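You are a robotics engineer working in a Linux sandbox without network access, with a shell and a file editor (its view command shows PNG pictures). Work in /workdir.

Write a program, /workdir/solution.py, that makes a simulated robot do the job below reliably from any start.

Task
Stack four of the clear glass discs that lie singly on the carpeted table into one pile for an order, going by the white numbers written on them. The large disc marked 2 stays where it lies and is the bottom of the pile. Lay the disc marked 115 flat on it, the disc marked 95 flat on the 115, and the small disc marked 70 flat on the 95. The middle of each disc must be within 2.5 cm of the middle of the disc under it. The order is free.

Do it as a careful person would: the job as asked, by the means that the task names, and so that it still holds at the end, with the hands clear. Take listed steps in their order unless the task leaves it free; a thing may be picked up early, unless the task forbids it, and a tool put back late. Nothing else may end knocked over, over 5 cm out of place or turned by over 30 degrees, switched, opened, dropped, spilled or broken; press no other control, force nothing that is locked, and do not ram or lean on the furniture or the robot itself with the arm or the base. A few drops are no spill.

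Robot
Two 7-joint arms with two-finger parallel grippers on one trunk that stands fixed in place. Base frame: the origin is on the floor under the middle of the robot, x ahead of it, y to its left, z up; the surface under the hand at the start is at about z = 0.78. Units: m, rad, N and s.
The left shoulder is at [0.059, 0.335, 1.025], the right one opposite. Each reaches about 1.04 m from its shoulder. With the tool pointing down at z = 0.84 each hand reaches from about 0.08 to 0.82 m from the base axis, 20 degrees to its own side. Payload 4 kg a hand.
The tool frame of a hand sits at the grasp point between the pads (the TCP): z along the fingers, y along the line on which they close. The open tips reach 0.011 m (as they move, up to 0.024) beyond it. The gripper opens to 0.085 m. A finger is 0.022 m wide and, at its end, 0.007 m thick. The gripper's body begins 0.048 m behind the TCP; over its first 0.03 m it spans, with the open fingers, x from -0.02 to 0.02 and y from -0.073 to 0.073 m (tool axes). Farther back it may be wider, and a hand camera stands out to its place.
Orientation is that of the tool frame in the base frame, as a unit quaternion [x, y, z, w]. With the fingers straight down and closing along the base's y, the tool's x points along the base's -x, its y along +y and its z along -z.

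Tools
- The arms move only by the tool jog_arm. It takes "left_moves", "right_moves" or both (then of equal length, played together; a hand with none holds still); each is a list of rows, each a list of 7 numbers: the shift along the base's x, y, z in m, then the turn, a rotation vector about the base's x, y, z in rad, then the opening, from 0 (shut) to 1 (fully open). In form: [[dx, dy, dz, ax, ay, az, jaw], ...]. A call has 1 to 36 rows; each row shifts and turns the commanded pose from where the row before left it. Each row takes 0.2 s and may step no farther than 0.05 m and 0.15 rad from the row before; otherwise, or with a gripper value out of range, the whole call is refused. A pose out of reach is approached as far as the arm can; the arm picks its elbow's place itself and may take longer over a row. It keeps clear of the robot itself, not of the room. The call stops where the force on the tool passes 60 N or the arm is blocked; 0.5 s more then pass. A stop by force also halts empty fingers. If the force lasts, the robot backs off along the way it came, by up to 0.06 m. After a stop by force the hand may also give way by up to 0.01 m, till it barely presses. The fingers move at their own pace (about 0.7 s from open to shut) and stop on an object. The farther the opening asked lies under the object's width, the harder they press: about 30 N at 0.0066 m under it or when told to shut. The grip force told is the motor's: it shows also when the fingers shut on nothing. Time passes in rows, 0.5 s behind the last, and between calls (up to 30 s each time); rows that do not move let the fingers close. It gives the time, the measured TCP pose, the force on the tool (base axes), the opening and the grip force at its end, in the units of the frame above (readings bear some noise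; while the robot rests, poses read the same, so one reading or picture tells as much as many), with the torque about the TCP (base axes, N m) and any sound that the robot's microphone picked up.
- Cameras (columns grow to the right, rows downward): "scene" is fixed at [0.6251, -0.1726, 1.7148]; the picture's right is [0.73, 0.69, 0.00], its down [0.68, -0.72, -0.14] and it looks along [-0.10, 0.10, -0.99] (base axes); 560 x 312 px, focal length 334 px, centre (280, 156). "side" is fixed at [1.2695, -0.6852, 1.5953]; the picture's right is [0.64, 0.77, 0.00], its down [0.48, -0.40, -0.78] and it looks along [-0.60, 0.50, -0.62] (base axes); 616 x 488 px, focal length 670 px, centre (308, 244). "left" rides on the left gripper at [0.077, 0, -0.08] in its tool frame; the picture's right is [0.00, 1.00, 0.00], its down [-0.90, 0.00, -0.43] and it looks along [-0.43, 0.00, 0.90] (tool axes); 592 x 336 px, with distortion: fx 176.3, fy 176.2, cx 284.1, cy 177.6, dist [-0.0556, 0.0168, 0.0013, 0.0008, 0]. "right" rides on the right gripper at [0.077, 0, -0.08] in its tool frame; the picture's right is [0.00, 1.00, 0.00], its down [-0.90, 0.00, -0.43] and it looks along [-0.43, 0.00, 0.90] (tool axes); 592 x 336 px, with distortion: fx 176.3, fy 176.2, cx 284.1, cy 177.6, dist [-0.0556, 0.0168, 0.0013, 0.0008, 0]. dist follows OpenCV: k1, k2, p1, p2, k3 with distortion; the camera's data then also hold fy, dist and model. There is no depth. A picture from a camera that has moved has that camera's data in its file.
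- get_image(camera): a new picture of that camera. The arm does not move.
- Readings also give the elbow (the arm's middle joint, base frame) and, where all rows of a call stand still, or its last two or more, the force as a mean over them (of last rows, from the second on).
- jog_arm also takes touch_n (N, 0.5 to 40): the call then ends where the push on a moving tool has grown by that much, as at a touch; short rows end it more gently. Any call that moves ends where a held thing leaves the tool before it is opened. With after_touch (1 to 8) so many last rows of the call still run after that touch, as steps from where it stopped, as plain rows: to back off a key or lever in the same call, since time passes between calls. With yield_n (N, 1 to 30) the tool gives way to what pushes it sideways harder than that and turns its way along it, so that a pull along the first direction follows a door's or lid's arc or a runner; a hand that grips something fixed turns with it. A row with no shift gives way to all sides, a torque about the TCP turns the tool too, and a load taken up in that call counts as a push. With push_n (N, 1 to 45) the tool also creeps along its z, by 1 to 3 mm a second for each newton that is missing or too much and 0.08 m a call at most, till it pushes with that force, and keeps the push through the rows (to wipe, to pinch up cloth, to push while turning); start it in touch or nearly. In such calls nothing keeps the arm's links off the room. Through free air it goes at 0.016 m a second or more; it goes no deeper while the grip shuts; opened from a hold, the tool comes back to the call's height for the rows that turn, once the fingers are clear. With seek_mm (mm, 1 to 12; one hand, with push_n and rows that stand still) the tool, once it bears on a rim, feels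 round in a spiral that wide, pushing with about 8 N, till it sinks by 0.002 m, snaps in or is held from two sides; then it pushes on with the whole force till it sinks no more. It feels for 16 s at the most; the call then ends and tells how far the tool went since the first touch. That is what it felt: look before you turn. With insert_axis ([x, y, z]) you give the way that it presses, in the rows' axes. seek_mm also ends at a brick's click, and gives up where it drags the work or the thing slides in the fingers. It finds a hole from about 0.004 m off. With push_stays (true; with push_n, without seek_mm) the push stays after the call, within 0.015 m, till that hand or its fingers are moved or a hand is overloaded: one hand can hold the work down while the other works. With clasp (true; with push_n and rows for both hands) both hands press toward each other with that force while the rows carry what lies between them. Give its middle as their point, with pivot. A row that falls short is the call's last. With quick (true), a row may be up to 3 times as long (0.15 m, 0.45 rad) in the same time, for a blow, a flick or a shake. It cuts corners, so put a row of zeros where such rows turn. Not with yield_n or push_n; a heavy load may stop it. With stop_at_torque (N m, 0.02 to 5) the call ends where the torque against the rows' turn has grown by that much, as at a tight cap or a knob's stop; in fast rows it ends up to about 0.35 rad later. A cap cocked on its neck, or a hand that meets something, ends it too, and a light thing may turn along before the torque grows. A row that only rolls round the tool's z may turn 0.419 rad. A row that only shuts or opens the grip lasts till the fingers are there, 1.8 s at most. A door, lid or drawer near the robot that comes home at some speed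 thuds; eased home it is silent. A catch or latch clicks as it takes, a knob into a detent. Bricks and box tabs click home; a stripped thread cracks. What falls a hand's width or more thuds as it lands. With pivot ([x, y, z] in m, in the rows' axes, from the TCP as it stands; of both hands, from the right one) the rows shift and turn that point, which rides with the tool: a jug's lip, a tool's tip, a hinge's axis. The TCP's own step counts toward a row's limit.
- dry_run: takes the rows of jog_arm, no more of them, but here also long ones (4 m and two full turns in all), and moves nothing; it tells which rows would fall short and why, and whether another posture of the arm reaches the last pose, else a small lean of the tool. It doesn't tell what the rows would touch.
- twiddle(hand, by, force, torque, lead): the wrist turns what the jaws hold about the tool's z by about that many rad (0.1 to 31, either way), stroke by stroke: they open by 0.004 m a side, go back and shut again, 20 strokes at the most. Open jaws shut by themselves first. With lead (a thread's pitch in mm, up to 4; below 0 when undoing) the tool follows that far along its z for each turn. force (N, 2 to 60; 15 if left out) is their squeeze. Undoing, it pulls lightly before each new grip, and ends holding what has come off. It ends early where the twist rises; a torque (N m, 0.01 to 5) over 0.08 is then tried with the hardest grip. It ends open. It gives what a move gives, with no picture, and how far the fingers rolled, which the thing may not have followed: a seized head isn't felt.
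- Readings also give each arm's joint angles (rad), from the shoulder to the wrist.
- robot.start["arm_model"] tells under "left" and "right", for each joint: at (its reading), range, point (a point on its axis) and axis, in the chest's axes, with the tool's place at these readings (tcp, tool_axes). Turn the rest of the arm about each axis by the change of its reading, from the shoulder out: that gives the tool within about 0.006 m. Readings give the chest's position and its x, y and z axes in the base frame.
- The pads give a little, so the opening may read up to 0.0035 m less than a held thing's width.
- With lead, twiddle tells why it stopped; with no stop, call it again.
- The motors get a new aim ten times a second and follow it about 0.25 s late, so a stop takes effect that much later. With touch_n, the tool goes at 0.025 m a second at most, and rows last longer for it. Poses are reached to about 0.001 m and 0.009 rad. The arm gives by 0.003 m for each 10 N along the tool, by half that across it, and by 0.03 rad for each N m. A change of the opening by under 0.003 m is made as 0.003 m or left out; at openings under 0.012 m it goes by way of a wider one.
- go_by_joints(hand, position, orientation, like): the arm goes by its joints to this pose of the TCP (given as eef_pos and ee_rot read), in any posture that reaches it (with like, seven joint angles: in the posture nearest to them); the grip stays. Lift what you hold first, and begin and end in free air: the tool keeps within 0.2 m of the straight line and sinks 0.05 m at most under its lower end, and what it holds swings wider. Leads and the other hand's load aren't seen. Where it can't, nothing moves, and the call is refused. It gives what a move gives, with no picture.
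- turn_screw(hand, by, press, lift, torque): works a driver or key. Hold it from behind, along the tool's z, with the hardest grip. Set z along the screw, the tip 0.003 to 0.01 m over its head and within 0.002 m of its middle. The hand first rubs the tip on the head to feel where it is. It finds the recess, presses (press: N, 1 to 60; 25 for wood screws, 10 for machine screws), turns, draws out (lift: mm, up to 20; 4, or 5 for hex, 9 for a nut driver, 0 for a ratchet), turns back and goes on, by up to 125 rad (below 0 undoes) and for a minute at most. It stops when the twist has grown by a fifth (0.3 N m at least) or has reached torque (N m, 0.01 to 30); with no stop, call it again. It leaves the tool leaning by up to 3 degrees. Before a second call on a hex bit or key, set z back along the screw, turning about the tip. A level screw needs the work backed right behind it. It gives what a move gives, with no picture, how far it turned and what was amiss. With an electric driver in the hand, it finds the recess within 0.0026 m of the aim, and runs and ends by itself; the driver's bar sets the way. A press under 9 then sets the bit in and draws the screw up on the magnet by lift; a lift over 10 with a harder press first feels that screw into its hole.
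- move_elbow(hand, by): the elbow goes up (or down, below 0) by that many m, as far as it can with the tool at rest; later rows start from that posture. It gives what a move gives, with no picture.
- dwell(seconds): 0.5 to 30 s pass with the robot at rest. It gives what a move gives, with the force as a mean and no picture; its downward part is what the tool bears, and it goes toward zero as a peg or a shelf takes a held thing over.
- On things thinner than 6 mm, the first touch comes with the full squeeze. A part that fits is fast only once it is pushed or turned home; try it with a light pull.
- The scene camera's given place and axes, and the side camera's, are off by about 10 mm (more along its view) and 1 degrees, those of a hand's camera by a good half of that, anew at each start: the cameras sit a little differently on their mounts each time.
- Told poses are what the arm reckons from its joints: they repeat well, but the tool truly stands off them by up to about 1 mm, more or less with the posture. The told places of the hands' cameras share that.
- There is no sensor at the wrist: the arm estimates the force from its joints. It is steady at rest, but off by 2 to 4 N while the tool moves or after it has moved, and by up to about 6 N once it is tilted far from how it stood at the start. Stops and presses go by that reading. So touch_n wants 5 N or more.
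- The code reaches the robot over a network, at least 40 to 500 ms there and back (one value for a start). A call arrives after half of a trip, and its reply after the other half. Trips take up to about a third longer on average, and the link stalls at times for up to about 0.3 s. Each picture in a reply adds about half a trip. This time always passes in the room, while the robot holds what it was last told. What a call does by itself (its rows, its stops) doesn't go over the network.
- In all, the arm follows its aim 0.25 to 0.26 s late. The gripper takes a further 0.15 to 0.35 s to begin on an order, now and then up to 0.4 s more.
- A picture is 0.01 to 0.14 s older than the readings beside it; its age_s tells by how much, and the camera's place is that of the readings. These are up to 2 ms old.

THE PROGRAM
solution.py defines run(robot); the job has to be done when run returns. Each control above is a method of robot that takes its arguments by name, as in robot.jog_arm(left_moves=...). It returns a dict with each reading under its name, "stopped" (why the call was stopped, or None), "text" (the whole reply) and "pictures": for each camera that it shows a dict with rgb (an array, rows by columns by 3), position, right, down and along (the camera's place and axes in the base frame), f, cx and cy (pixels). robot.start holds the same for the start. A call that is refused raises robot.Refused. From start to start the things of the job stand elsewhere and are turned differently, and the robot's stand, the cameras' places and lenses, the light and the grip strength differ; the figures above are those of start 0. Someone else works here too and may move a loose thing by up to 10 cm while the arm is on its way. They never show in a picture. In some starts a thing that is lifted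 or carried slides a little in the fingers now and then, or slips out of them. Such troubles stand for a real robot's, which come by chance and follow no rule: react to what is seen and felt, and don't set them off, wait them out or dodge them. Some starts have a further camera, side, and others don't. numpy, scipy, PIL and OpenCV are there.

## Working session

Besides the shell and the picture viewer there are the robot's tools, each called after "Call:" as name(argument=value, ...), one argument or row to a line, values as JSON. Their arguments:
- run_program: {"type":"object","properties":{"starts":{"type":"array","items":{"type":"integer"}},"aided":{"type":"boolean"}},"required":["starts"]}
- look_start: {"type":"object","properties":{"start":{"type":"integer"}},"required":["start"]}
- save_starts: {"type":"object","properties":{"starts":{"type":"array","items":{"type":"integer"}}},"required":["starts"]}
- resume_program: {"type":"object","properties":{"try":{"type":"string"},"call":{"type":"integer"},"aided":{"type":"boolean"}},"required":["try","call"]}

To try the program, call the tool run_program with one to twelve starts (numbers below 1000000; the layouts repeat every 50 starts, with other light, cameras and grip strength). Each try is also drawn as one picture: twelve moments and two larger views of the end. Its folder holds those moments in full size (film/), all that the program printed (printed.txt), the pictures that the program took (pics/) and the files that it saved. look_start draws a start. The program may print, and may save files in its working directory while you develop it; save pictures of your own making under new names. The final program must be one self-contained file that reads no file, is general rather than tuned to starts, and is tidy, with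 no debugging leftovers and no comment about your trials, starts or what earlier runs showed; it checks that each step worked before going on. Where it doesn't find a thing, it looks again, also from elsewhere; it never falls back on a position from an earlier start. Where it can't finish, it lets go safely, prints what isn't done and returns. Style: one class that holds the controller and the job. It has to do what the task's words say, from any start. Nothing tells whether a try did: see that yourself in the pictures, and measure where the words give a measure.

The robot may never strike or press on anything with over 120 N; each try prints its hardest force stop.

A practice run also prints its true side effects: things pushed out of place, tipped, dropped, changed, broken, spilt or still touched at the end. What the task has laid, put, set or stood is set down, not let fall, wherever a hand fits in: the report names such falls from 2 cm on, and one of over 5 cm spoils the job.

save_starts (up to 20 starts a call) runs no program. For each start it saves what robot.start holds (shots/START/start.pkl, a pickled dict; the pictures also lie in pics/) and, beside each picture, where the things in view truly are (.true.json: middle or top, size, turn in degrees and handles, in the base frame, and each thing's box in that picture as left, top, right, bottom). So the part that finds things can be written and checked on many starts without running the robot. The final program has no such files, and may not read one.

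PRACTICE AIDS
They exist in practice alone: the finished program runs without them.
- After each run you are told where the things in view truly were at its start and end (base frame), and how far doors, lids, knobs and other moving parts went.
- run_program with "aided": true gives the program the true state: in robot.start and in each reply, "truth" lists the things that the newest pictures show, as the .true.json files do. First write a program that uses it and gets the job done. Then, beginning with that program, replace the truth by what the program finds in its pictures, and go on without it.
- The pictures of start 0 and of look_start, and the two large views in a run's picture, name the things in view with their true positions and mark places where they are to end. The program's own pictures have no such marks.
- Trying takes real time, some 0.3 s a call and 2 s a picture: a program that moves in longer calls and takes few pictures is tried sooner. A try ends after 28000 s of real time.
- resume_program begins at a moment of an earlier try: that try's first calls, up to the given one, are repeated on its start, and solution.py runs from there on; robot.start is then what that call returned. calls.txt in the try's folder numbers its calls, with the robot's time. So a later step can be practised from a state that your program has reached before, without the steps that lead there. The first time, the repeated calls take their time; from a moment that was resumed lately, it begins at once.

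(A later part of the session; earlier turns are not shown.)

View /workdir/v/a.png

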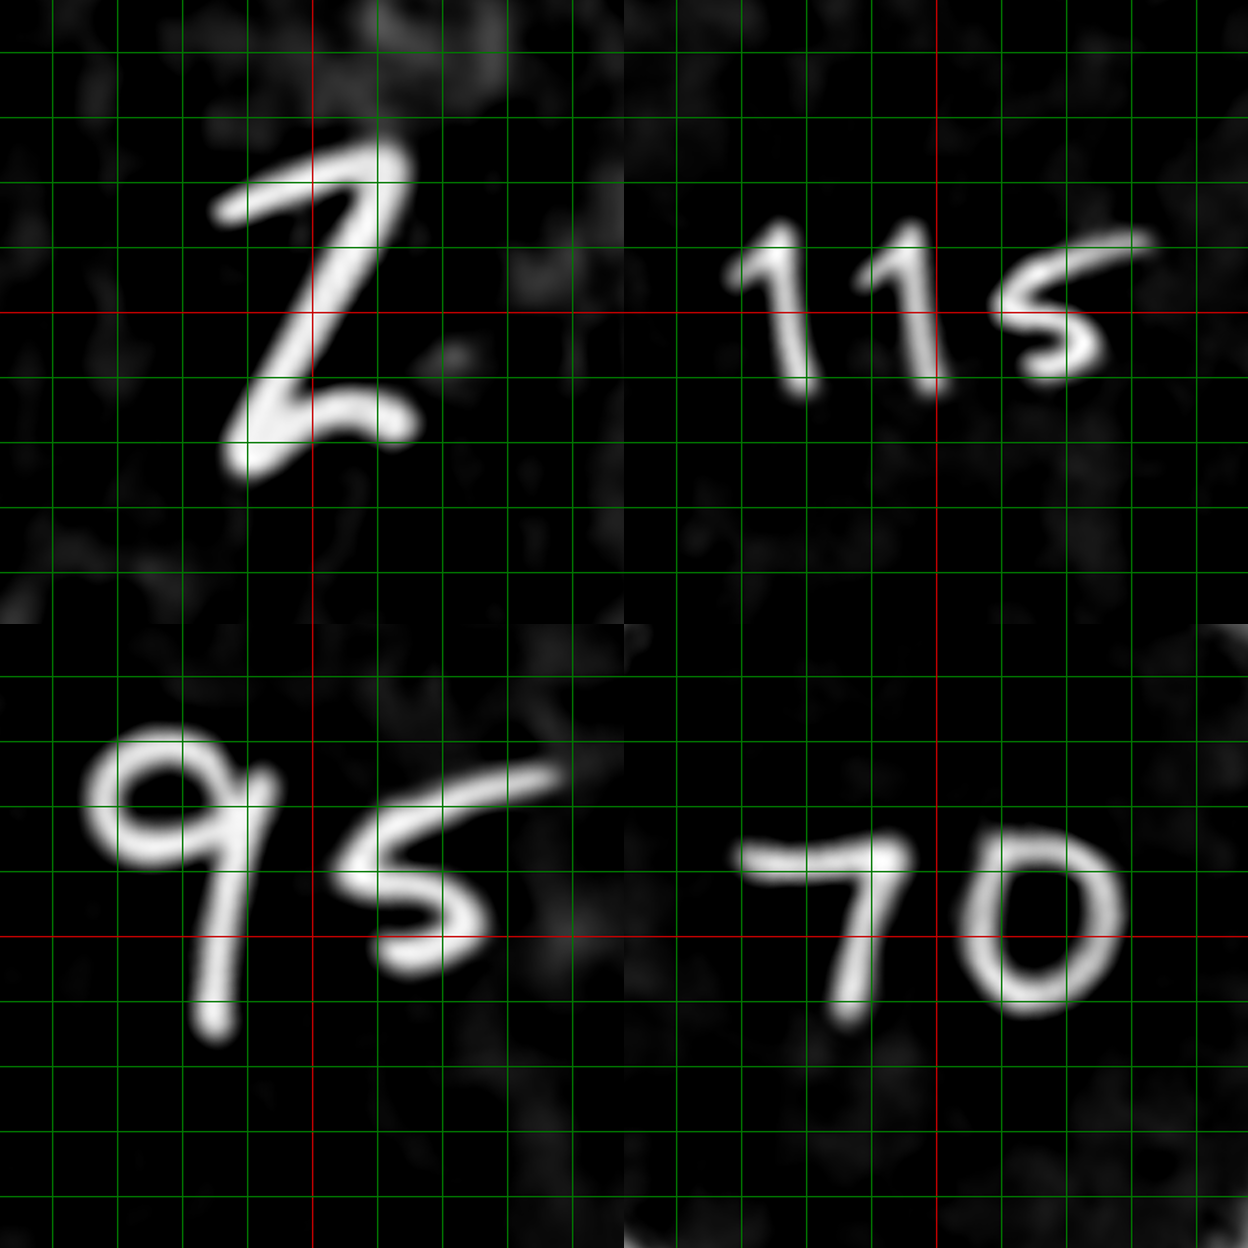

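```bash
cd /workdir && ls && cat lib.py && cat vis.py
```

```text
__pycache__
lib.py
mont.py
pics
runs
shots
solution.py
start0
t1.py
t2.py
t3.py
t4.py
v
vis.py
import numpy as np, cv2, pickle
from scipy.spatial.transform import Rotation as Rot
def down(yaw=0., lean=0., roll=0.):
    """tool down; yaw = heading of tool -x; lean>0 tips point toward heading."""
    return Rot.from_euler('z',yaw)*Rot.from_euler('y',np.pi-lean)*Rot.from_euler('x',roll)
class B:
    def __init__(s,robot):
        s.r=robot; s.last=robot.start; s.jaw={'left':1.,'right':1.}
    def pos(s,h): return np.array(s.last[h+'_eef_pos'])
    def rot(s,h): return Rot.from_quat(s.last[h+'_ee_rot'])
    def rows(s,tg,step=0.04,astep=0.14,n=None,hold=0):
        d={}
        N=1
        for h,(p,R,j) in tg.items():
            dp=np.zeros(3) if p is None else np.array(p)-s.pos(h)
            dr=np.zeros(3) if R is None else (R*s.rot(h).inv()).as_rotvec()
            d[h]=(dp,dr,s.jaw[h] if j is None else j)
            N=max(N,int(np.ceil(np.linalg.norm(dp)/step)),int(np.ceil(np.linalg.norm(dr)/astep)))
        N=n or N
        return {h+'_moves':[[*map(float,dp/N),*map(float,dr/N),float(j)]]*N+[[0,0,0,0,0,0,float(j)]]*hold for h,(dp,dr,j) in d.items()}
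    def go(s,tg,step=0.04,astep=0.14,n=None,hold=0,**kw):
        rw=s.rows(tg,step,astep,n,hold)
        for h,t in tg.items():
            if t[2] is not None: s.jaw[h]=t[2]
        s.last=s.r.jog_arm(**rw,**kw)
        return s.last
    def show(s,tag=''):
        l=s.last
        print(tag,'t',l['time_s'],'stop',l['stopped'])
        for h in('left','right'):
            print('   ',h,l[h+'_eef_pos'],'F',l[h+'_force'],'T',l[h+'_wrist_torque'],'op',l[h+'_opening'],l[h+'_grip_force'],'q',l[h+'_joint angles'])

class Kin:
    def __init__(s,start,h):
        m=start['arm_model'][h]
        s.at=np.array(m['at']);s.lim=np.array(m['range']);s.pt=np.array(m['point']);s.ax=np.array(m['axis'],float)
        s.ax/=np.linalg.norm(s.ax,axis=1,keepdims=True)
        s.tcp=np.array(m['tcp']);s.R0=Rot.from_matrix(np.array(m['tool_axes']).T).as_matrix()
        s.o=np.array(start['chest position'])
    def fk(s,q):
        Rs=Rot.from_rotvec(s.ax*(np.array(q)-s.at)[:,None]).as_matrix()
        R=np.eye(3);t=np.zeros(3);P=[];A=[]
        for k in range(7):
            P.append(R@s.pt[k]+t+s.o);A.append(R@s.ax[k])
            t=t+R@(s.pt[k]-Rs[k]@s.pt[k]);R=R@Rs[k]
        return R@s.tcp+t+s.o,R@s.R0,np.array(P),np.array(A)
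    def ik(s,p,R,q0,it=100):
        q=np.array(q0,float);Rm=R.as_matrix()
        for _ in range(it):
            pp,RR,P,A=s.fk(q)
            e=np.r_[p-pp,0.3*Rot.from_matrix(Rm@RR.T).as_rotvec()]
            J=np.vstack([np.cross(A,pp-P).T,0.3*A.T])
            dq=J.T@np.linalg.solve(J@J.T+1e-4*np.eye(6),e)
            n=np.abs(dq).max()
            q=q+dq*min(1,0.2/max(n,1e-9))
            q[[1,3,5]]=np.clip(q[[1,3,5]],s.lim[[1,3,5],0],s.lim[[1,3,5],1])
            if np.linalg.norm(e)<1e-5:break
        return q,np.linalg.norm(e)

def truth(robot,cam='side'):
    r=robot.get_image(camera=cam)
    return {round(t['size'][0]*1000):t for t in r['truth'] if 'size' in t and 'disc' in t['name']}
def brief(b,tag):
    l=b.last
    print(tag,'t',l['time_s'],(l['stopped'] or '')[:60],*[f"| {h[0]} {l[h+'_eef_pos']} F{l[h+'_force']} o{l[h+'_opening']}" for h in('left','right')])
import numpy as np, cv2, itertools, time
from scipy.spatial.transform import Rotation as Rot
from scipy.optimize import least_squares
PX=0.001
class V:
    def __init__(s):
        s.mount={'left':np.zeros(6),'right':np.zeros(6)}; s.table=0.78
    def view(s,hand,pic,pos,rot,opening=0.03):
        v=dict(hand=hand,pos=np.array(pic['position'],float),axes=np.array([pic['right'],pic['down'],pic['along']],float),
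               K=np.array([[pic['f'],0,pic['cx']],[0,pic.get('fy',pic['f']),pic['cy']],[0,0,1.]]),dist=np.array(pic.get('dist',np.zeros(5)),float))
        g=np.log(pic['rgb'].astype(np.float32).mean(2)+12)
        v['gray']=g; v['rgb']=pic['rgb']
        w=opening/2
        pts=np.array([[x,sg*y,z] for sg in(1,-1) for x,y,z in[(0.013,w+0.012,0.028),(0.016,w+0.035,-0.01),(0.02,0.075,-0.05),(0.02,0.075,-0.075),(-0.03,0,-0.05)]])
        uv=s.project(v,rot.apply(pts)+pos,np.zeros(6))[0]
        m=np.ones(g.shape,np.uint8)
        cv2.fillConvexPoly(m,cv2.convexHull(np.int32(uv)),0)
        v['free']=cv2.erode(m,np.ones((13,13),np.uint8)); v['free'][[0,1,-1,-2]]=0; v['free'][:,[0,1,-1,-2]]=0
        return v
    def pose(s,v,m=None):
        m=s.mount[v['hand']] if m is None else m
        return v['pos']+m[3:]@v['axes'],Rot.from_rotvec(m[:3]).as_matrix()@v['axes']
    def project(s,v,P,m=None):
        o,A=s.pose(v,m)
        c=(P-o)@A.T
        z=np.maximum(c[...,2],1e-3);x=np.clip(c[...,0]/z,-4,4);y=np.clip(c[...,1]/z,-4,4)
        k1,k2,p1,p2,k3=v['dist'];r=x*x+y*y;k=1+r*(k1+r*(k2+r*k3))
        xd=x*k+2*p1*x*y+p2*(r+2*x*x);yd=y*k+p1*(r+2*y*y)+2*p2*x*y
        K=v['K']
        return np.stack([K[0,0]*xd+K[0,2],K[1,1]*yd+K[1,2]],-1),c
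    def sample(s,v,img,P,coarse=0.003):
        uv,c=s.project(v,P);uv=uv.astype(np.float32)
        ok=cv2.remap(v['free'],uv,None,cv2.INTER_NEAREST)>0
        o=s.pose(v)[0]
        size=np.sqrt(np.maximum(c[...,2],0)**3/np.maximum(o[2]-P[...,2],1e-3))/v['K'][0,0]
        ok&=(c[...,2]>0.02)&(size<coarse)&(np.linalg.norm(P[...,:2]-o[:2],axis=-1)<1.6*(o[2]-P[...,2]))
        return cv2.remap(img,uv,None,cv2.INTER_CUBIC,borderMode=cv2.BORDER_REPLICATE),ok,c
    def grid(s,lo,hi,z,px=PX):
        X,Y=np.meshgrid(np.arange(lo[0],hi[0],px),np.arange(lo[1],hi[1],px),indexing='ij')
        return np.stack([X,Y,np.full_like(X,z)],-1)
    def calibrate(s,views,log=print):
        for search in(18,4):
            G=s.grid((0.25,-0.6),(1.0,0.6),s.table,0.0015)
            maps=[]
            for v in views:
                im,ok,_=s.sample(v,v['gray'],G,0.0024)
                im=cv2.GaussianBlur(im,(0,0),0.8)-cv2.GaussianBlur(im,(0,0),4)
                maps.append((np.clip(im,-0.08,0.08),ok,cv2.erode(ok.astype(np.uint8),np.ones((33,33),np.uint8),borderValue=0)>0))
            pairs=[];h=14;n=h+search
            for a,b in itertools.combinations(range(len(views)),2):
                both=maps[a][2]&maps[b][2]
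                spots=[(i,j) for i in range(n,G.shape[0]-n,20) for j in range(n,G.shape[1]-n,20) if both[i,j]]
                pa,pb=[],[]
                for i,j in spots:
                    r=cv2.matchTemplate(maps[b][0][i-n:i+n+1,j-n:j+n+1],maps[a][0][i-h:i+h+1,j-h:j+h+1],cv2.TM_CCOEFF_NORMED)
                    u,w=np.unravel_index(r.argmax(),r.shape)
                    if r[u,w]<0.5 or not(0<u<2*search and 0<w<2*search):continue
                    du=(r[u-1,w]-r[u+1,w])/(2*(r[u-1,w]+r[u+1,w]-2*r[u,w])-1e-9)
                    dw=(r[u,w-1]-r[u,w+1])/(2*(r[u,w-1]+r[u,w+1]-2*r[u,w])-1e-9)
                    pa.append(G[i,j]);pb.append(G[i,j]+np.array([u+du-search,w+dw-search,0])*0.0015)
                if len(pa)>=4:
                    pairs.append((views[a],s.project(views[a],np.array(pa))[1],views[b],s.project(views[b],np.array(pb))[1]))
            def ground(v,rays,x):
                o,A=s.pose(v,x[:6] if v['hand']=='left' else x[6:12]);d=rays@A
                return o[:2]+d[:,:2]*((0.78-o[2])/d[:,2:])
            def res(x):
                e=[(ground(a,ra,x)-ground(b,rb,x)).ravel()/0.0007 for a,ra,b,rb in pairs]
                return np.concatenate(e+[x[:12]/np.tile([0.02]*3+[0.01]*3,2),[(x[12]-0.78)/0.00001]])
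            x=np.r_[s.mount['left'],s.mount['right'],s.table]
            if search>4: x=least_squares(res,x,loss='soft_l1',x_scale=0.005,max_nfev=30).x
            x=least_squares(res,x,loss='cauchy',x_scale=0.005,max_nfev=30).x
            s.mount={"left":x[:6],"right":x[6:12]};x[12]=0.78
            e=np.linalg.norm(res(x)[:-13].reshape(-1,2),axis=1)*0.7
        log('cal',len(pairs),len(e),'med %.2f inl %.2f'%(np.median(e),(e<1.5).mean()),np.round(x*1000,1))
    def lines(s,v):
        if 'lines' not in v:
            g=v['gray'];d=cv2.GaussianBlur(g,(0,0),0.6)-cv2.GaussianBlur(g,(0,0),1.8)
            rms=np.sqrt(cv2.GaussianBlur(np.minimum(d*d,0.003),(0,0),14))
            v['lines']=np.clip(d/(rms+0.002),-1.5,3.0)
        return v['lines']
    def candidates(s,views,r,lo,hi,z,n=3):
        G=s.grid(np.array(lo)-r,np.array(hi)+r,z)
        acc=np.zeros(G.shape[:2],np.float32);w=acc.copy()
        for v in views:
            im,ok,_=s.sample(v,s.lines(v),G);acc+=im*ok;w+=ok
        acc/=np.sqrt(np.maximum(w,1))
        k=int(r/PX)+6;d=np.hypot(*np.mgrid[-k:k+1,-k:k+1])-r/PX
        ring=np.exp(-0.5*(d/0.9)**2).astype(np.float32);ring/=ring.sum()
        wide=np.exp(-0.5*(d/2.5)**2).astype(np.float32);wide/=wide.sum()
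        sc=cv2.filter2D(acc,-1,ring-wide,borderType=cv2.BORDER_CONSTANT)
        seen=cv2.filter2D((w>0).astype(np.float32),-1,ring,borderType=cv2.BORDER_CONSTANT)
        sc=sc*np.sqrt(r/PX/np.maximum(seen,0.3))*(seen>0.3)
        out=[]
        for _ in range(n):
            i,j=np.unravel_index(sc.argmax(),sc.shape);out.append((G[i,j].copy(),float(sc[i,j])))
            sc[max(i-12,0):i+13,max(j-12,0):j+13]=-1
        return out
    def fit(s,views,r,c):
        c=np.array(c,float);z0=c[2];N=72
        ang=(np.arange(N*6)+0.5)*2*np.pi/(N*6);U=np.stack([np.cos(ang),np.sin(ang),0*ang],-1)
        mid=U.reshape(N,6,3).mean(1);mid/=np.linalg.norm(mid,axis=1,keepdims=True)
        for it in range(3):
            off=np.arange(-0.004,0.00401,0.00025)
            O,Dd,sec=[],[],[]
            for v in views:
                im,ok,_=s.sample(v,s.lines(v),c+U[:,None]*(r+off)[None,:,None])
                prof=im.reshape(N,6,-1).mean(1);good=ok.reshape(N,-1).all(1)
                P=c+mid*(r+off[prof.argmax(1)])[:,None];o=s.pose(v)[0]
                O.append(np.tile(o,(good.sum(),1)));Dd.append((P-o)[good]);sec.append(np.flatnonzero(good))
            O,Dd,sec=map(np.concatenate,(O,Dd,sec))
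            if len(sec)<20:return None
            def res(x):
                return np.linalg.norm(O[:,:2]+Dd[:,:2]*((x[2]-O[:,2:])/Dd[:,2:])-x[:2],axis=1)-r
            c=least_squares(lambda x:np.r_[res(x)/0.0005,(x[2]-z0)/0.01],c,loss='cauchy',x_scale=0.001).x
        hit=np.abs(res(c))<0.0008
        return c,hit.mean(),len(set(sec[hit]))/N,len(set(sec))/N
```

```bash
cd /workdir && cat solution.py && cat t4.py && ls runs && cat mont.py
```

```text
import sys; sys.path.insert(0,'/workdir')
from lib import *
def run(robot):
    b=B(robot); J=0.35; D=[]
    def snap(tag,hs=('left','right')):
        for h in hs:
            p=robot.get_image(camera=h)['pictures'][h]
            D.append(dict(tag=tag,hand=h,pic=p,pos=b.pos(h),rot=b.rot(h).as_quat()))
    b.go({'left':([0.62,0.2,0.94],down(0),J),'right':([0.62,-0.24,0.94],down(0),J)});b.show('a')
    snap('turn0')
    for k in range(3):
        b.last=robot.jog_arm(left_moves=[[0,0,0,0,0,np.pi/10,J]]*5,right_moves=[[0,0,0,0,0,-np.pi/10,J]]*5);b.show(k)
        snap(f'turn{k+1}')
    L,R=down(-np.pi/2,0.05),down(np.pi/2,0.05)
    for x,yl,yr in[(0.68,0.07,-0.12),(0.45,0.07,-0.12),(0.45,0.2,-0.28)]:
        b.go({'left':([x,yl,0.94],L,J),'right':([x,yr,0.94],R,J)});b.show('s')
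        snap('survey')
    T={round(t['size'][0]*1000):t for t in robot.start['truth'] if 'size' in t and 'disc' in t['name']}
    def lk(s,sg):
        c=T[s]['centre'];return [min(c[0],0.7),c[1]-sg*0.02,0.89]
    b.go({'left':(lk(95,1),L,J),'right':(lk(115,-1),R,J)});snap('close')
    b.go({'left':([0.5,0.25,0.92],L,J),'right':(lk(136,-1),R,J)});snap('close',['right'])
    b.go({'right':(lk(70,-1),R,J)});snap('close',['right']);b.show('e')
    pickle.dump(dict(D=D,T=T),open('survey.pkl','wb'))
from vis import *
import pickle,glob
from mont import mont
acc={}
for f in sorted(glob.glob('runs/007_*/survey.pkl')):
    if any(k in f for k in('start4','start21','start25')):continue
    d=pickle.load(open(f,'rb'));s=V();s.mount,_=pickle.load(open(f.replace('survey','cal'),'rb'))
    vs=[s.view(e['hand'],e['pic'],e['pos'],Rot.from_quat(e['rot'])) for e in d['D']]
    for size,ci in((136,16),(115,15),(95,14),(70,17)):
        tr=np.array(d['T'][size]['centre']);tr[2]=0.7835
        c=s.fit([vs[ci]],size/2000-0.0006,tr)[0];c[2]+=0.0015
        a=np.radians(d['T'][size]['yaw'])
        X,Y=np.meshgrid(np.arange(-240,240)*1e-4,-np.arange(-240,240)*1e-4)
        G=c+np.stack([X*np.cos(a)-Y*np.sin(a),X*np.sin(a)+Y*np.cos(a),0*X],-1)
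        im=s.sample(vs[ci],vs[ci]['gray'],G)[0];im-=np.median(im);acc[size]=acc.get(size,0)+im/im.max()
ims=[]
for k,a in acc.items():
    im=cv2.cvtColor(np.uint8(np.clip(a/a.max()*255,0,255)),cv2.COLOR_GRAY2BGR)
    for g in range(-20,21,5):
        col=(0,120,0) if g else (0,0,200)
        cv2.line(im,(240+g*10,0),(240+g*10,479),col,1);cv2.line(im,(0,240+g*10),(479,240+g*10),col,1)
    ims.append(im)
mont(ims,'v/a.png',2,1.3)
003_start0
004_start2
005_start19
006_start12
007_start0
007_start12
007_start17
007_start19
007_start21
007_start25
007_start4
007_start9
import cv2,sys,numpy as np
def mont(files,out,cols=2,s=1.0):
    ims=[cv2.imread(f) if isinstance(f,str) else f for f in files]
    ims=[cv2.resize(i,None,fx=s,fy=s,interpolation=cv2.INTER_CUBIC) for i in ims]
    h=max(i.shape[0] for i in ims);w=max(i.shape[1] for i in ims)
    rows=(len(ims)+cols-1)//cols
    o=np.zeros((rows*h,cols*w,3),np.uint8)
    for k,i in enumerate(ims):
        if i.ndim==2:i=cv2.cvtColor(i,cv2.COLOR_GRAY2BGR)
        o[k//cols*h:k//cols*h+i.shape[0],k%cols*w:k%cols*w+i.shape[1]]=i
    cv2.imwrite(out,o)
if __name__=='__main__':
    mont(sys.argv[4:],sys.argv[1],int(sys.argv[2]),float(sys.argv[3]))
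```

View /workdir/start0/pics/000_side.png

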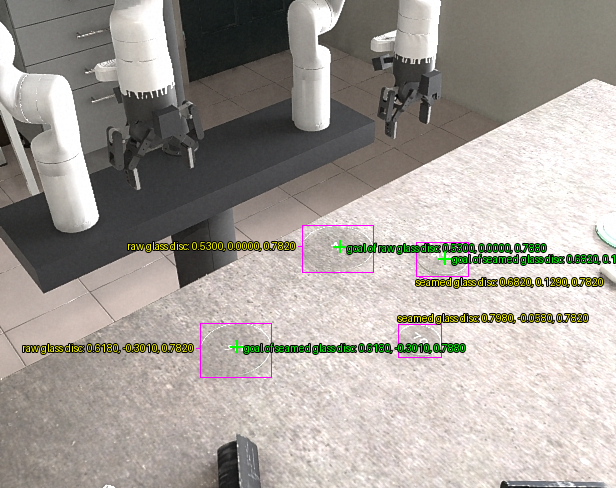

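```bash
cd /workdir && ls runs/003_start0 runs/005_start19 runs/006_start12 && cat runs/005_start19/printed.txt | cut -c1-260 | head -70; cat runs/005_start19/calls.txt | cut -c1-200 | head -50
```

```text
runs/003_start0:
calls.txt
film
film.png
pics
printed.txt
solution.py

runs/005_start19:
calls.txt
film
film.png
pics
printed.txt
solution.py

runs/006_start12:
calls.txt
film
film.png
pics
printed.txt
solution.py
above t 32.6  | l [0.5038, 0.2415, 0.8298] F[1.6, -0.5, 0.8] o0.0335 | r [0.503, 0.1068, 0.829] F[-0.4, 0.5, 2.4] o0.0346
near t 33.4  | l [0.5033, 0.2416, 0.8102] F[1.2, 1.3, 2.0] o0.0335 | r [0.5027, 0.107, 0.8295] F[-0.1, 0.3, 3.0] o0.0346
touch t 36.4 stopped in row 12 (left hand): the force on the tool changed | l [0.5034, 0.2416, 0.8036] F[2.2, -1.0, 2.0] o0.0335 | r [0.5027, 0.107, 0.8294] F[-0.2, 0.2, 3.0] o0.0346
dwell t 37.6  | l [0.5034, 0.2416, 0.8036] F[2.2, -0.8, 1.8] o0.0335 | r [0.5027, 0.107, 0.8294] F[-0.2, 0.2, 3.0] o0.0346
up t 38.4  | l [0.5034, 0.2416, 0.8036] F[2.3, -0.9, 1.6] o0.0335 | r [0.5027, 0.107, 0.8294] F[-0.2, 0.2, 3.1] o0.0346
up t 39.2  | l [0.5035, 0.2418, 0.8049] F[2.5, 0.2, 0.8] o0.0335 | r [0.5027, 0.107, 0.8294] F[-0.2, 0.2, 3.0] o0.0346
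up t 40.0  | l [0.5034, 0.2418, 0.8048] F[2.5, -0.1, 0.9] o0.0335 | r [0.5027, 0.107, 0.8294] F[-0.2, 0.2, 3.1] o0.0346
near t 40.8  | l [0.5034, 0.2418, 0.8048] F[2.3, 0.0, 1.0] o0.0335 | r [0.5023, 0.1073, 0.8107] F[1.8, 0.7, 1.6] o0.0346
touch t 43.5 stopped in row 10 (right hand): the force on the tool change | l [0.5034, 0.2418, 0.8048] F[2.2, 0.2, 1.1] o0.0335 | r [0.5023, 0.1069, 0.8026] F[0.5, 0.9, 4.0] o0.0346
dwell t 44.7  | l [0.5034, 0.2418, 0.8048] F[2.3, 0.0, 1.0] o0.0335 | r [0.5024, 0.1069, 0.8026] F[0.5, 0.9, 3.5] o0.0346
up t 45.5  | l [0.5034, 0.2418, 0.8048] F[2.4, 0.2, 0.8] o0.0335 | r [0.5024, 0.1069, 0.8026] F[0.4, 0.9, 3.5] o0.0346
up t 46.3  | l [0.5034, 0.2418, 0.8048] F[2.3, 0.3, 1.1] o0.0335 | r [0.5025, 0.1066, 0.8035] F[1.0, 0.6, 2.4] o0.0346
up t 47.1  | l [0.5034, 0.2418, 0.8048] F[2.3, 0.3, 1.1] o0.0335 | r [0.5025, 0.1066, 0.8034] F[1.0, 0.5, 2.4] o0.0346
ready t 48.0  | l [0.5034, 0.2418, 0.8048] F[2.2, 0.3, 1.0] o0.0335 | r [0.5029, 0.107, 0.8045] F[1.0, 0.3, 1.9] o0.0346
in t 49.6  | l [0.5026, 0.2313, 0.8048] F[1.7, 0.7, 1.0] o0.0335 | r [0.503, 0.1171, 0.8043] F[-0.1, -0.6, 2.6] o0.0346
in t 50.4  | l [0.5031, 0.2304, 0.8051] F[1.5, 0.1, 1.2] o0.0335 | r [0.503, 0.117, 0.8044] F[-0.1, -0.7, 2.6] o0.0346
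in t 51.2  | l [0.5029, 0.2305, 0.8049] F[1.7, 0.0, 1.1] o0.0335 | r [0.5031, 0.118, 0.8042] F[0.2, -1.1, 2.6] o0.0346
in t 52.1  | l [0.5033, 0.2298, 0.805] F[1.7, 1.2, 1.4] o0.0338 | r [0.503, 0.1183, 0.804] F[0.1, -2.4, 2.5] o0.0346
in t 53.0  | l [0.5033, 0.2299, 0.805] F[2.0, 1.9, 1.3] o0.0338 | r [0.503, 0.1184, 0.804] F[0.3, -2.9, 2.5] o0.0346
in t 53.8  | l [0.5033, 0.2299, 0.8047] F[1.0, 2.5, 3.1] o0.0338 | r [0.5029, 0.1185, 0.8041] F[0.2, -3.7, 2.6] o0.0346
in t 54.5  | l [0.5032, 0.23, 0.8047] F[2.5, 3.9, 1.8] o0.0338 | r [0.5031, 0.119, 0.8042] F[-1.0, -5.6, 2.9] o0.0349
in t 55.4  | l [0.5032, 0.23, 0.8047] F[2.2, 4.9, 2.0] o0.0338 | r [0.5032, 0.119, 0.8042] F[-1.0, -5.6, 3.0] o0.0349
in t 56.2  | l [0.5032, 0.23, 0.8047] F[2.1, 4.7, 1.9] o0.0338 | r [0.5031, 0.1191, 0.8043] F[-0.6, -6.9, 3.3] o0.0349
in t 57.0  | l [0.5032, 0.2299, 0.8048] F[2.0, 6.4, 2.0] o0.0338 | r [0.5031, 0.1191, 0.8043] F[-0.6, -7.0, 3.4] o0.0349
in t 57.8  | l [0.5034, 0.23, 0.8048] F[1.9, 7.3, 2.0] o0.0338 | r [0.5034, 0.1193, 0.8042] F[-1.8, -8.3, 3.6] o0.0349
{'name': 'seamed glass disc', 'centre': [0.503, 0.175, 0.782], 'size': [0.095, 0.095, 0.005], 'yaw': 73.0, 'tilt': 0, 'foot_top_z': [0.78, 0.785]}
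lift t 59.7  | l [0.503, 0.2296, 0.8284] F[0.5, 8.9, -1.1] o0.0338 | r [0.5029, 0.1187, 0.8275] F[0.4, -6.9, 0.6] o0.0349
{'name': 'seamed glass disc', 'centre': [0.503, 0.174, 0.806], 'size': [0.095, 0.095, 0.005], 'yaw': 73.0, 'tilt': 0, 'foot_top_z': [0.803, 0.809]}
carry t 63.0  | l [0.38, 0.0563, 0.8279] F[2.0, 7.5, 0.3] o0.0338 | r [0.38, -0.0544, 0.8287] F[1.1, -5.8, 1.2] o0.0349
{'name': 'seamed glass disc', 'centre': [0.38, 0.001, 0.806], 'size': [0.095, 0.095, 0.005], 'yaw': 73.0, 'tilt': 1, 'foot_top_z': [0.803, 0.809]}
lower t 64.8  | l [0.3802, 0.0561, 0.8111] F[1.9, 7.3, 1.6] o0.0338 | r [0.3801, -0.0547, 0.8112] F[1.5, -7.8, 0.9] o0.0349
lower t 65.5  | l [0.3799, 0.0554, 0.8099] F[2.8, 6.6, 2.5] o0.0338 | r [0.3796, -0.0553, 0.8101] F[0.8, -6.8, 0.6] o0.0349
lower t 66.3  | l [0.3803, 0.0558, 0.8097] F[2.3, 7.1, 2.5] o0.0338 | r [0.38, -0.0548, 0.8097] F[0.3, -7.6, 2.2] o0.0349
lower t 67.1  | l [0.3804, 0.0558, 0.8096] F[1.7, 7.1, 4.5] o0.0338 | r [0.38, -0.0548, 0.8096] F[1.0, -6.4, 2.7] o0.0349
lower t 67.9  | l [0.3803, 0.0558, 0.8094] F[2.7, 8.0, 6.5] o0.0338 | r [0.3799, -0.0548, 0.8096] F[1.0, -8.2, 5.2] o0.0349
{'name': 'seamed glass disc', 'centre': [0.38, 0.001, 0.787], 'size': [0.095, 0.095, 0.005], 'yaw': 73.0, 'tilt': 0, 'foot_top_z': [0.785, 0.79]}
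out t 69.5  | l [0.3802, 0.0594, 0.8086] F[1.8, -1.1, 1.1] o0.0335 | r [0.3805, -0.0588, 0.8082] F[1.8, 1.0, 0.8] o0.0346
out t 71.1  | l [0.3804, 0.0891, 0.8888] F[1.4, -1.4, 0.8] o0.0335 | r [0.3804, -0.089, 0.8882] F[0.9, 0.5, 2.3] o0.0346
{115: {'name': 'raw glass disc', 'centre': [0.41, -0.2, 0.782], 'size': [0.115, 0.115, 0.005], 'yaw': -90.0, 'tilt': 0, 'foot_top_z': [0.78, 0.785]}, 136: {'name': 'raw glass disc', 'centre': [0.38, 0.0, 0.782], 'size': [0.136, 0.136, 0.005], 'yaw': -90.0, 'ti
1 1.5 s jog_arm
2 15.3 s go_by_joints
3 30.0 s go_by_joints
4 32.6 s jog_arm
5 33.4 s jog_arm
6 36.4 s jog_arm
7 37.6 s dwell
8 38.4 s jog_arm
9 39.2 s jog_arm
10 40.0 s jog_arm
11 40.8 s jog_arm
12 43.5 s jog_arm
13 44.7 s dwell
14 45.5 s jog_arm
15 46.3 s jog_arm
16 47.1 s jog_arm
17 48.0 s jog_arm
18 49.6 s jog_arm
19 50.4 s jog_arm
20 51.2 s jog_arm
21 52.1 s jog_arm
22 53.0 s jog_arm
23 53.8 s jog_arm
24 54.5 s jog_arm
25 55.4 s jog_arm
26 56.2 s jog_arm
27 57.0 s jog_arm
28 57.8 s jog_arm
29 57.9 s get_image
30 58.0 s get_image
31 59.7 s jog_arm
32 59.8 s get_image
33 59.9 s get_image
34 63.0 s jog_arm
35 63.1 s get_image
36 64.8 s jog_arm
37 65.5 s jog_arm
38 66.3 s jog_arm
39 67.1 s jog_arm
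40 67.9 s jog_arm
41 68.0 s get_image
42 69.5 s jog_arm
43 71.1 s jog_arm
44 71.2 s get_image
```

```bash
cd /workdir && cat t3.py && python3 - <<'E'
import pickle,json,glob,numpy as np
for s in range(30):
    f=glob.glob(f'shots/{s}/pics/*scene.true.json')
    T=json.load(open(f[0]))
    T=T if isinstance(T,list) else T.get('things',T)
    st=pickle.load(open(f'shots/{s}/start.pkl','rb'))
    d={round(t['size'][0]*1000):np.round(t['centre'][:2],3).tolist() for t in T if 'size' in t and 'disc' in t['name']}
    print(s,[d.get(k) for k in(136,115,95,70)],'L',np.round(st['left_eef_pos'],2),'R',np.round(st['right_eef_pos'],2))
print(st.keys())
print(st['arm_model']['left'])
E
```

```text
from vis import *
import pickle,glob
from mont import mont
np.set_printoptions(linewidth=200,suppress=True,precision=1)
ims=[]
for f in sorted(glob.glob('runs/007_*/survey.pkl')):
    d=pickle.load(open(f,'rb'));s=V();s.mount,_=pickle.load(open(f.replace('survey','cal'),'rb'))
    vs=[s.view(e['hand'],e['pic'],e['pos'],Rot.from_quat(e['rot'])) for e in d['D']]
    line=''
    for size,ci in((136,16),(115,15),(95,14),(70,17)):
        tr=np.array(d['T'][size]['centre']);tr[2]=0.785
        best=max([(s.fit(vs,size/2000-dr,tr),dr) for dr in np.arange(-0.0005,0.0021,0.0005)],key=lambda t:t[0][1])
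        line+=f' | {size} dr {best[1]*1000:.1f} {(best[0][0]-tr)*1000} {best[0][1]:.2f}'
        if any(k in f for k in('start0','start9','start19','start17')):
            G=s.grid(tr[:2]-0.075,tr[:2]+0.075,0.785,0.0004)
            im=s.sample(vs[ci],vs[ci]['rgb'],G)[0][...,::-1].copy()
            for a in np.arange(0,6.28,0.5): cv2.circle(im,(int(round(187.5+size/0.8*np.cos(a))),int(round(187.5+size/0.8*np.sin(a)))),1,(0,0,255),-1)
            ims.append(im)
    print(line)
mont(ims,'v/a.png',4,1)
0 [[0.53, 0.0], [0.618, -0.301], [0.682, 0.129], [0.798, -0.058]] L [0.51 0.2  0.97] R [ 0.45 -0.3   1.04]
1 [[0.587, -0.034], [0.631, -0.284], [0.574, 0.157], [0.875, -0.085]] L [0.51 0.19 1.04] R [ 0.46 -0.28  1.05]
2 [[0.532, 0.04], [0.593, -0.2], [0.671, 0.203], [0.767, 0.009]] L [0.42 0.18 1.07] R [ 0.52 -0.16  0.97]
3 [[0.606, -0.006], [0.672, -0.275], [0.608, 0.136], [0.864, -0.023]] L [0.5  0.21 1.04] R [ 0.49 -0.23  1.01]
4 [[0.63, 0.05], [0.692, -0.221], [0.595, 0.223], [0.851, 0.033]] L [0.47 0.27 1.05] R [ 0.41 -0.64  0.97]
5 [[0.531, -0.022], [0.635, -0.294], [0.708, 0.079], [0.83, -0.039]] L [0.53 0.13 1.01] R [ 0.5  -0.22  0.99]
6 [[0.567, -0.033], [0.609, -0.336], [0.591, 0.147], [0.777, -0.134]] L [0.52 0.15 0.98] R [ 0.47 -0.28  1.05]
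7 [[0.592, -0.036], [0.707, -0.326], [0.576, 0.122], [0.825, -0.089]] L [0.51 0.19 0.99] R [ 0.36 -0.7   1.  ]
8 [[0.58, -0.05], [0.657, -0.359], [0.563, 0.121], [0.773, -0.073]] L [0.45 0.1  1.04] R [ 0.47 -0.27  1.03]
9 [[0.53, 0.0], [0.564, -0.274], [0.523, 0.146], [0.792, -0.032]] L [0.42 0.18 1.07] R [ 0.48 -0.25  1.07]
10 [[0.58, 0.0], [0.659, -0.281], [0.606, 0.197], [0.828, -0.033]] L [0.5  0.2  1.02] R [ 0.53 -0.27  0.99]
11 [[0.63, 0.0], [0.699, -0.226], [0.783, 0.094], [0.842, -0.042]] L [0.51 0.19 1.04] R [ 0.46 -0.28  1.04]
12 [[0.63, 0.0], [0.674, -0.294], [0.694, 0.161], [0.875, -0.039]] L [0.51 0.2  0.99] R [ 0.51 -0.2   1.02]
13 [[0.594, -0.059], [0.632, -0.276], [0.6, 0.09], [0.864, -0.08]] L [0.51 0.19 1.03] R [ 0.55 -0.31  0.98]
14 [[0.58, -0.05], [0.661, -0.352], [0.729, 0.04], [0.78, -0.114]] L [0.54 0.07 1.05] R [ 0.47 -0.28  1.04]
15 [[0.58, 0.0], [0.597, -0.284], [0.524, 0.196], [0.824, -0.037]] L [0.52 0.16 1.04] R [ 0.49 -0.24  0.98]
16 [[0.613, -0.032], [0.698, -0.302], [0.545, 0.142], [0.858, -0.075]] L [0.5  0.2  0.97] R [ 0.48 -0.26  1.05]
17 [[0.501, -0.004], [0.57, -0.311], [0.575, 0.155], [0.786, -0.068]] L [0.51 0.19 1.  ] R [ 0.48 -0.31  1.  ]
18 [[0.53, 0.0], [0.598, -0.275], [0.527, 0.145], [0.757, -0.018]] L [0.57 0.27 0.97] R [ 0.56 -0.27  0.97]
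19 [[0.38, 0.0], [0.41, -0.2], [0.503, 0.174], [0.67, -0.035]] L [0.49 0.23 1.06] R [ 0.43 -0.16  1.07]
20 [[0.58, 0.027], [0.675, -0.205], [0.527, 0.204], [0.793, 0.0]] L [0.49 0.23 1.  ] R [ 0.31 -0.57  1.06]
21 [[0.63, 0.0], [0.727, -0.286], [0.617, 0.173], [0.892, -0.038]] L [0.52 0.15 1.  ] R [ 0.38 -0.67  0.99]
22 [[0.628, 0.04], [0.676, -0.214], [0.552, 0.219], [0.87, 0.024]] L [0.51 0.2  1.03] R [ 0.54 -0.25  0.96]
23 [[0.58, 0.05], [0.621, -0.169], [0.721, 0.18], [0.839, 0.007]] L [0.5  0.2  1.01] R [ 0.53 -0.25  0.97]
24 [[0.58, 0.0], [0.701, -0.283], [0.547, 0.146], [0.738, -0.077]] L [0.45 0.1  1.04] R [ 0.55 -0.24  0.97]
25 [[0.53, -0.05], [0.648, -0.307], [0.482, 0.123], [0.751, -0.068]] L [0.44 0.13 1.06] R [ 0.5  -0.35  1.04]
26 [[0.58, 0.0], [0.72, -0.283], [0.58, 0.133], [0.808, -0.023]] L [0.52 0.16 1.  ] R [ 0.38 -0.68  0.99]
27 [[0.58, -0.05], [0.608, -0.333], [0.63, 0.105], [0.815, -0.087]] L [0.43 0.16 1.06] R [ 0.56 -0.29  0.96]
28 [[0.58, 0.0], [0.612, -0.233], [0.669, 0.158], [0.872, -0.02]] L [0.49 0.24 1.02] R [ 0.49 -0.23  0.98]
29 [[0.63, 0.0], [0.661, -0.276], [0.718, 0.141], [0.89, -0.033]] L [0.53 0.14 0.98] R [ 0.57 -0.26  0.97]
dict_keys(['stopped', 'text', 'time_s', 'left_eef_pos', 'left_ee_rot', 'left_force', 'left_wrist_torque', 'left_opening', 'left_grip_force', 'left_joint angles', 'left_elbow', 'right_eef_pos', 'right_ee_rot', 'right_force', 'right_wrist_torque', 'right_opening', 'right_grip_force', 'right_joint angles', 'right_elbow', 'chest position', 'chest axes', 'pictures', 'arm_model'])
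{'at': [0.03857, 0.58643, -0.60615, 1.36729, 0.33493, 1.28893, 2.48325], 'range': [[-3.05433, 3.05433], [-2.19911, 2.19911], [-3.05433, 3.05433], [0.03491, 2.53073], [-3.05433, 3.05433], [-2.04204, 2.04204], [-3.05433, 3.05433]], 'point': [[0.06, 0.33, -0.1284], [0.0602, 0.3354, 0.0], [0.1768, 0.3373, 0.1752], [0.2899, 0.3277, 0.3525], [0.4451, 0.2001, 0.2967], [0.5256, 0.1377, 0.2674], [0.5257, 0.1375, 0.0999]], 'axis': [[0.0, 0.0, -1.0], [0.0385, 0.9993, 0.0], [0.553, -0.0213, 0.8329], [0.5058, 0.803, -0.3153], [0.7602, -0.5876, -0.2771], [0.6117, 0.7911, 0.0005], [0.0013, -0.0003, -1.0]], 'slides': [False, False, False, False, False, False, False], 'tcp': [0.5259, 0.1374, -0.0421], 'tool_axes': [[-1.0, -0.0001, -0.0013], [-0.0001, 1.0, -0.0003], [0.0013, -0.0003, -1.0]]}
```

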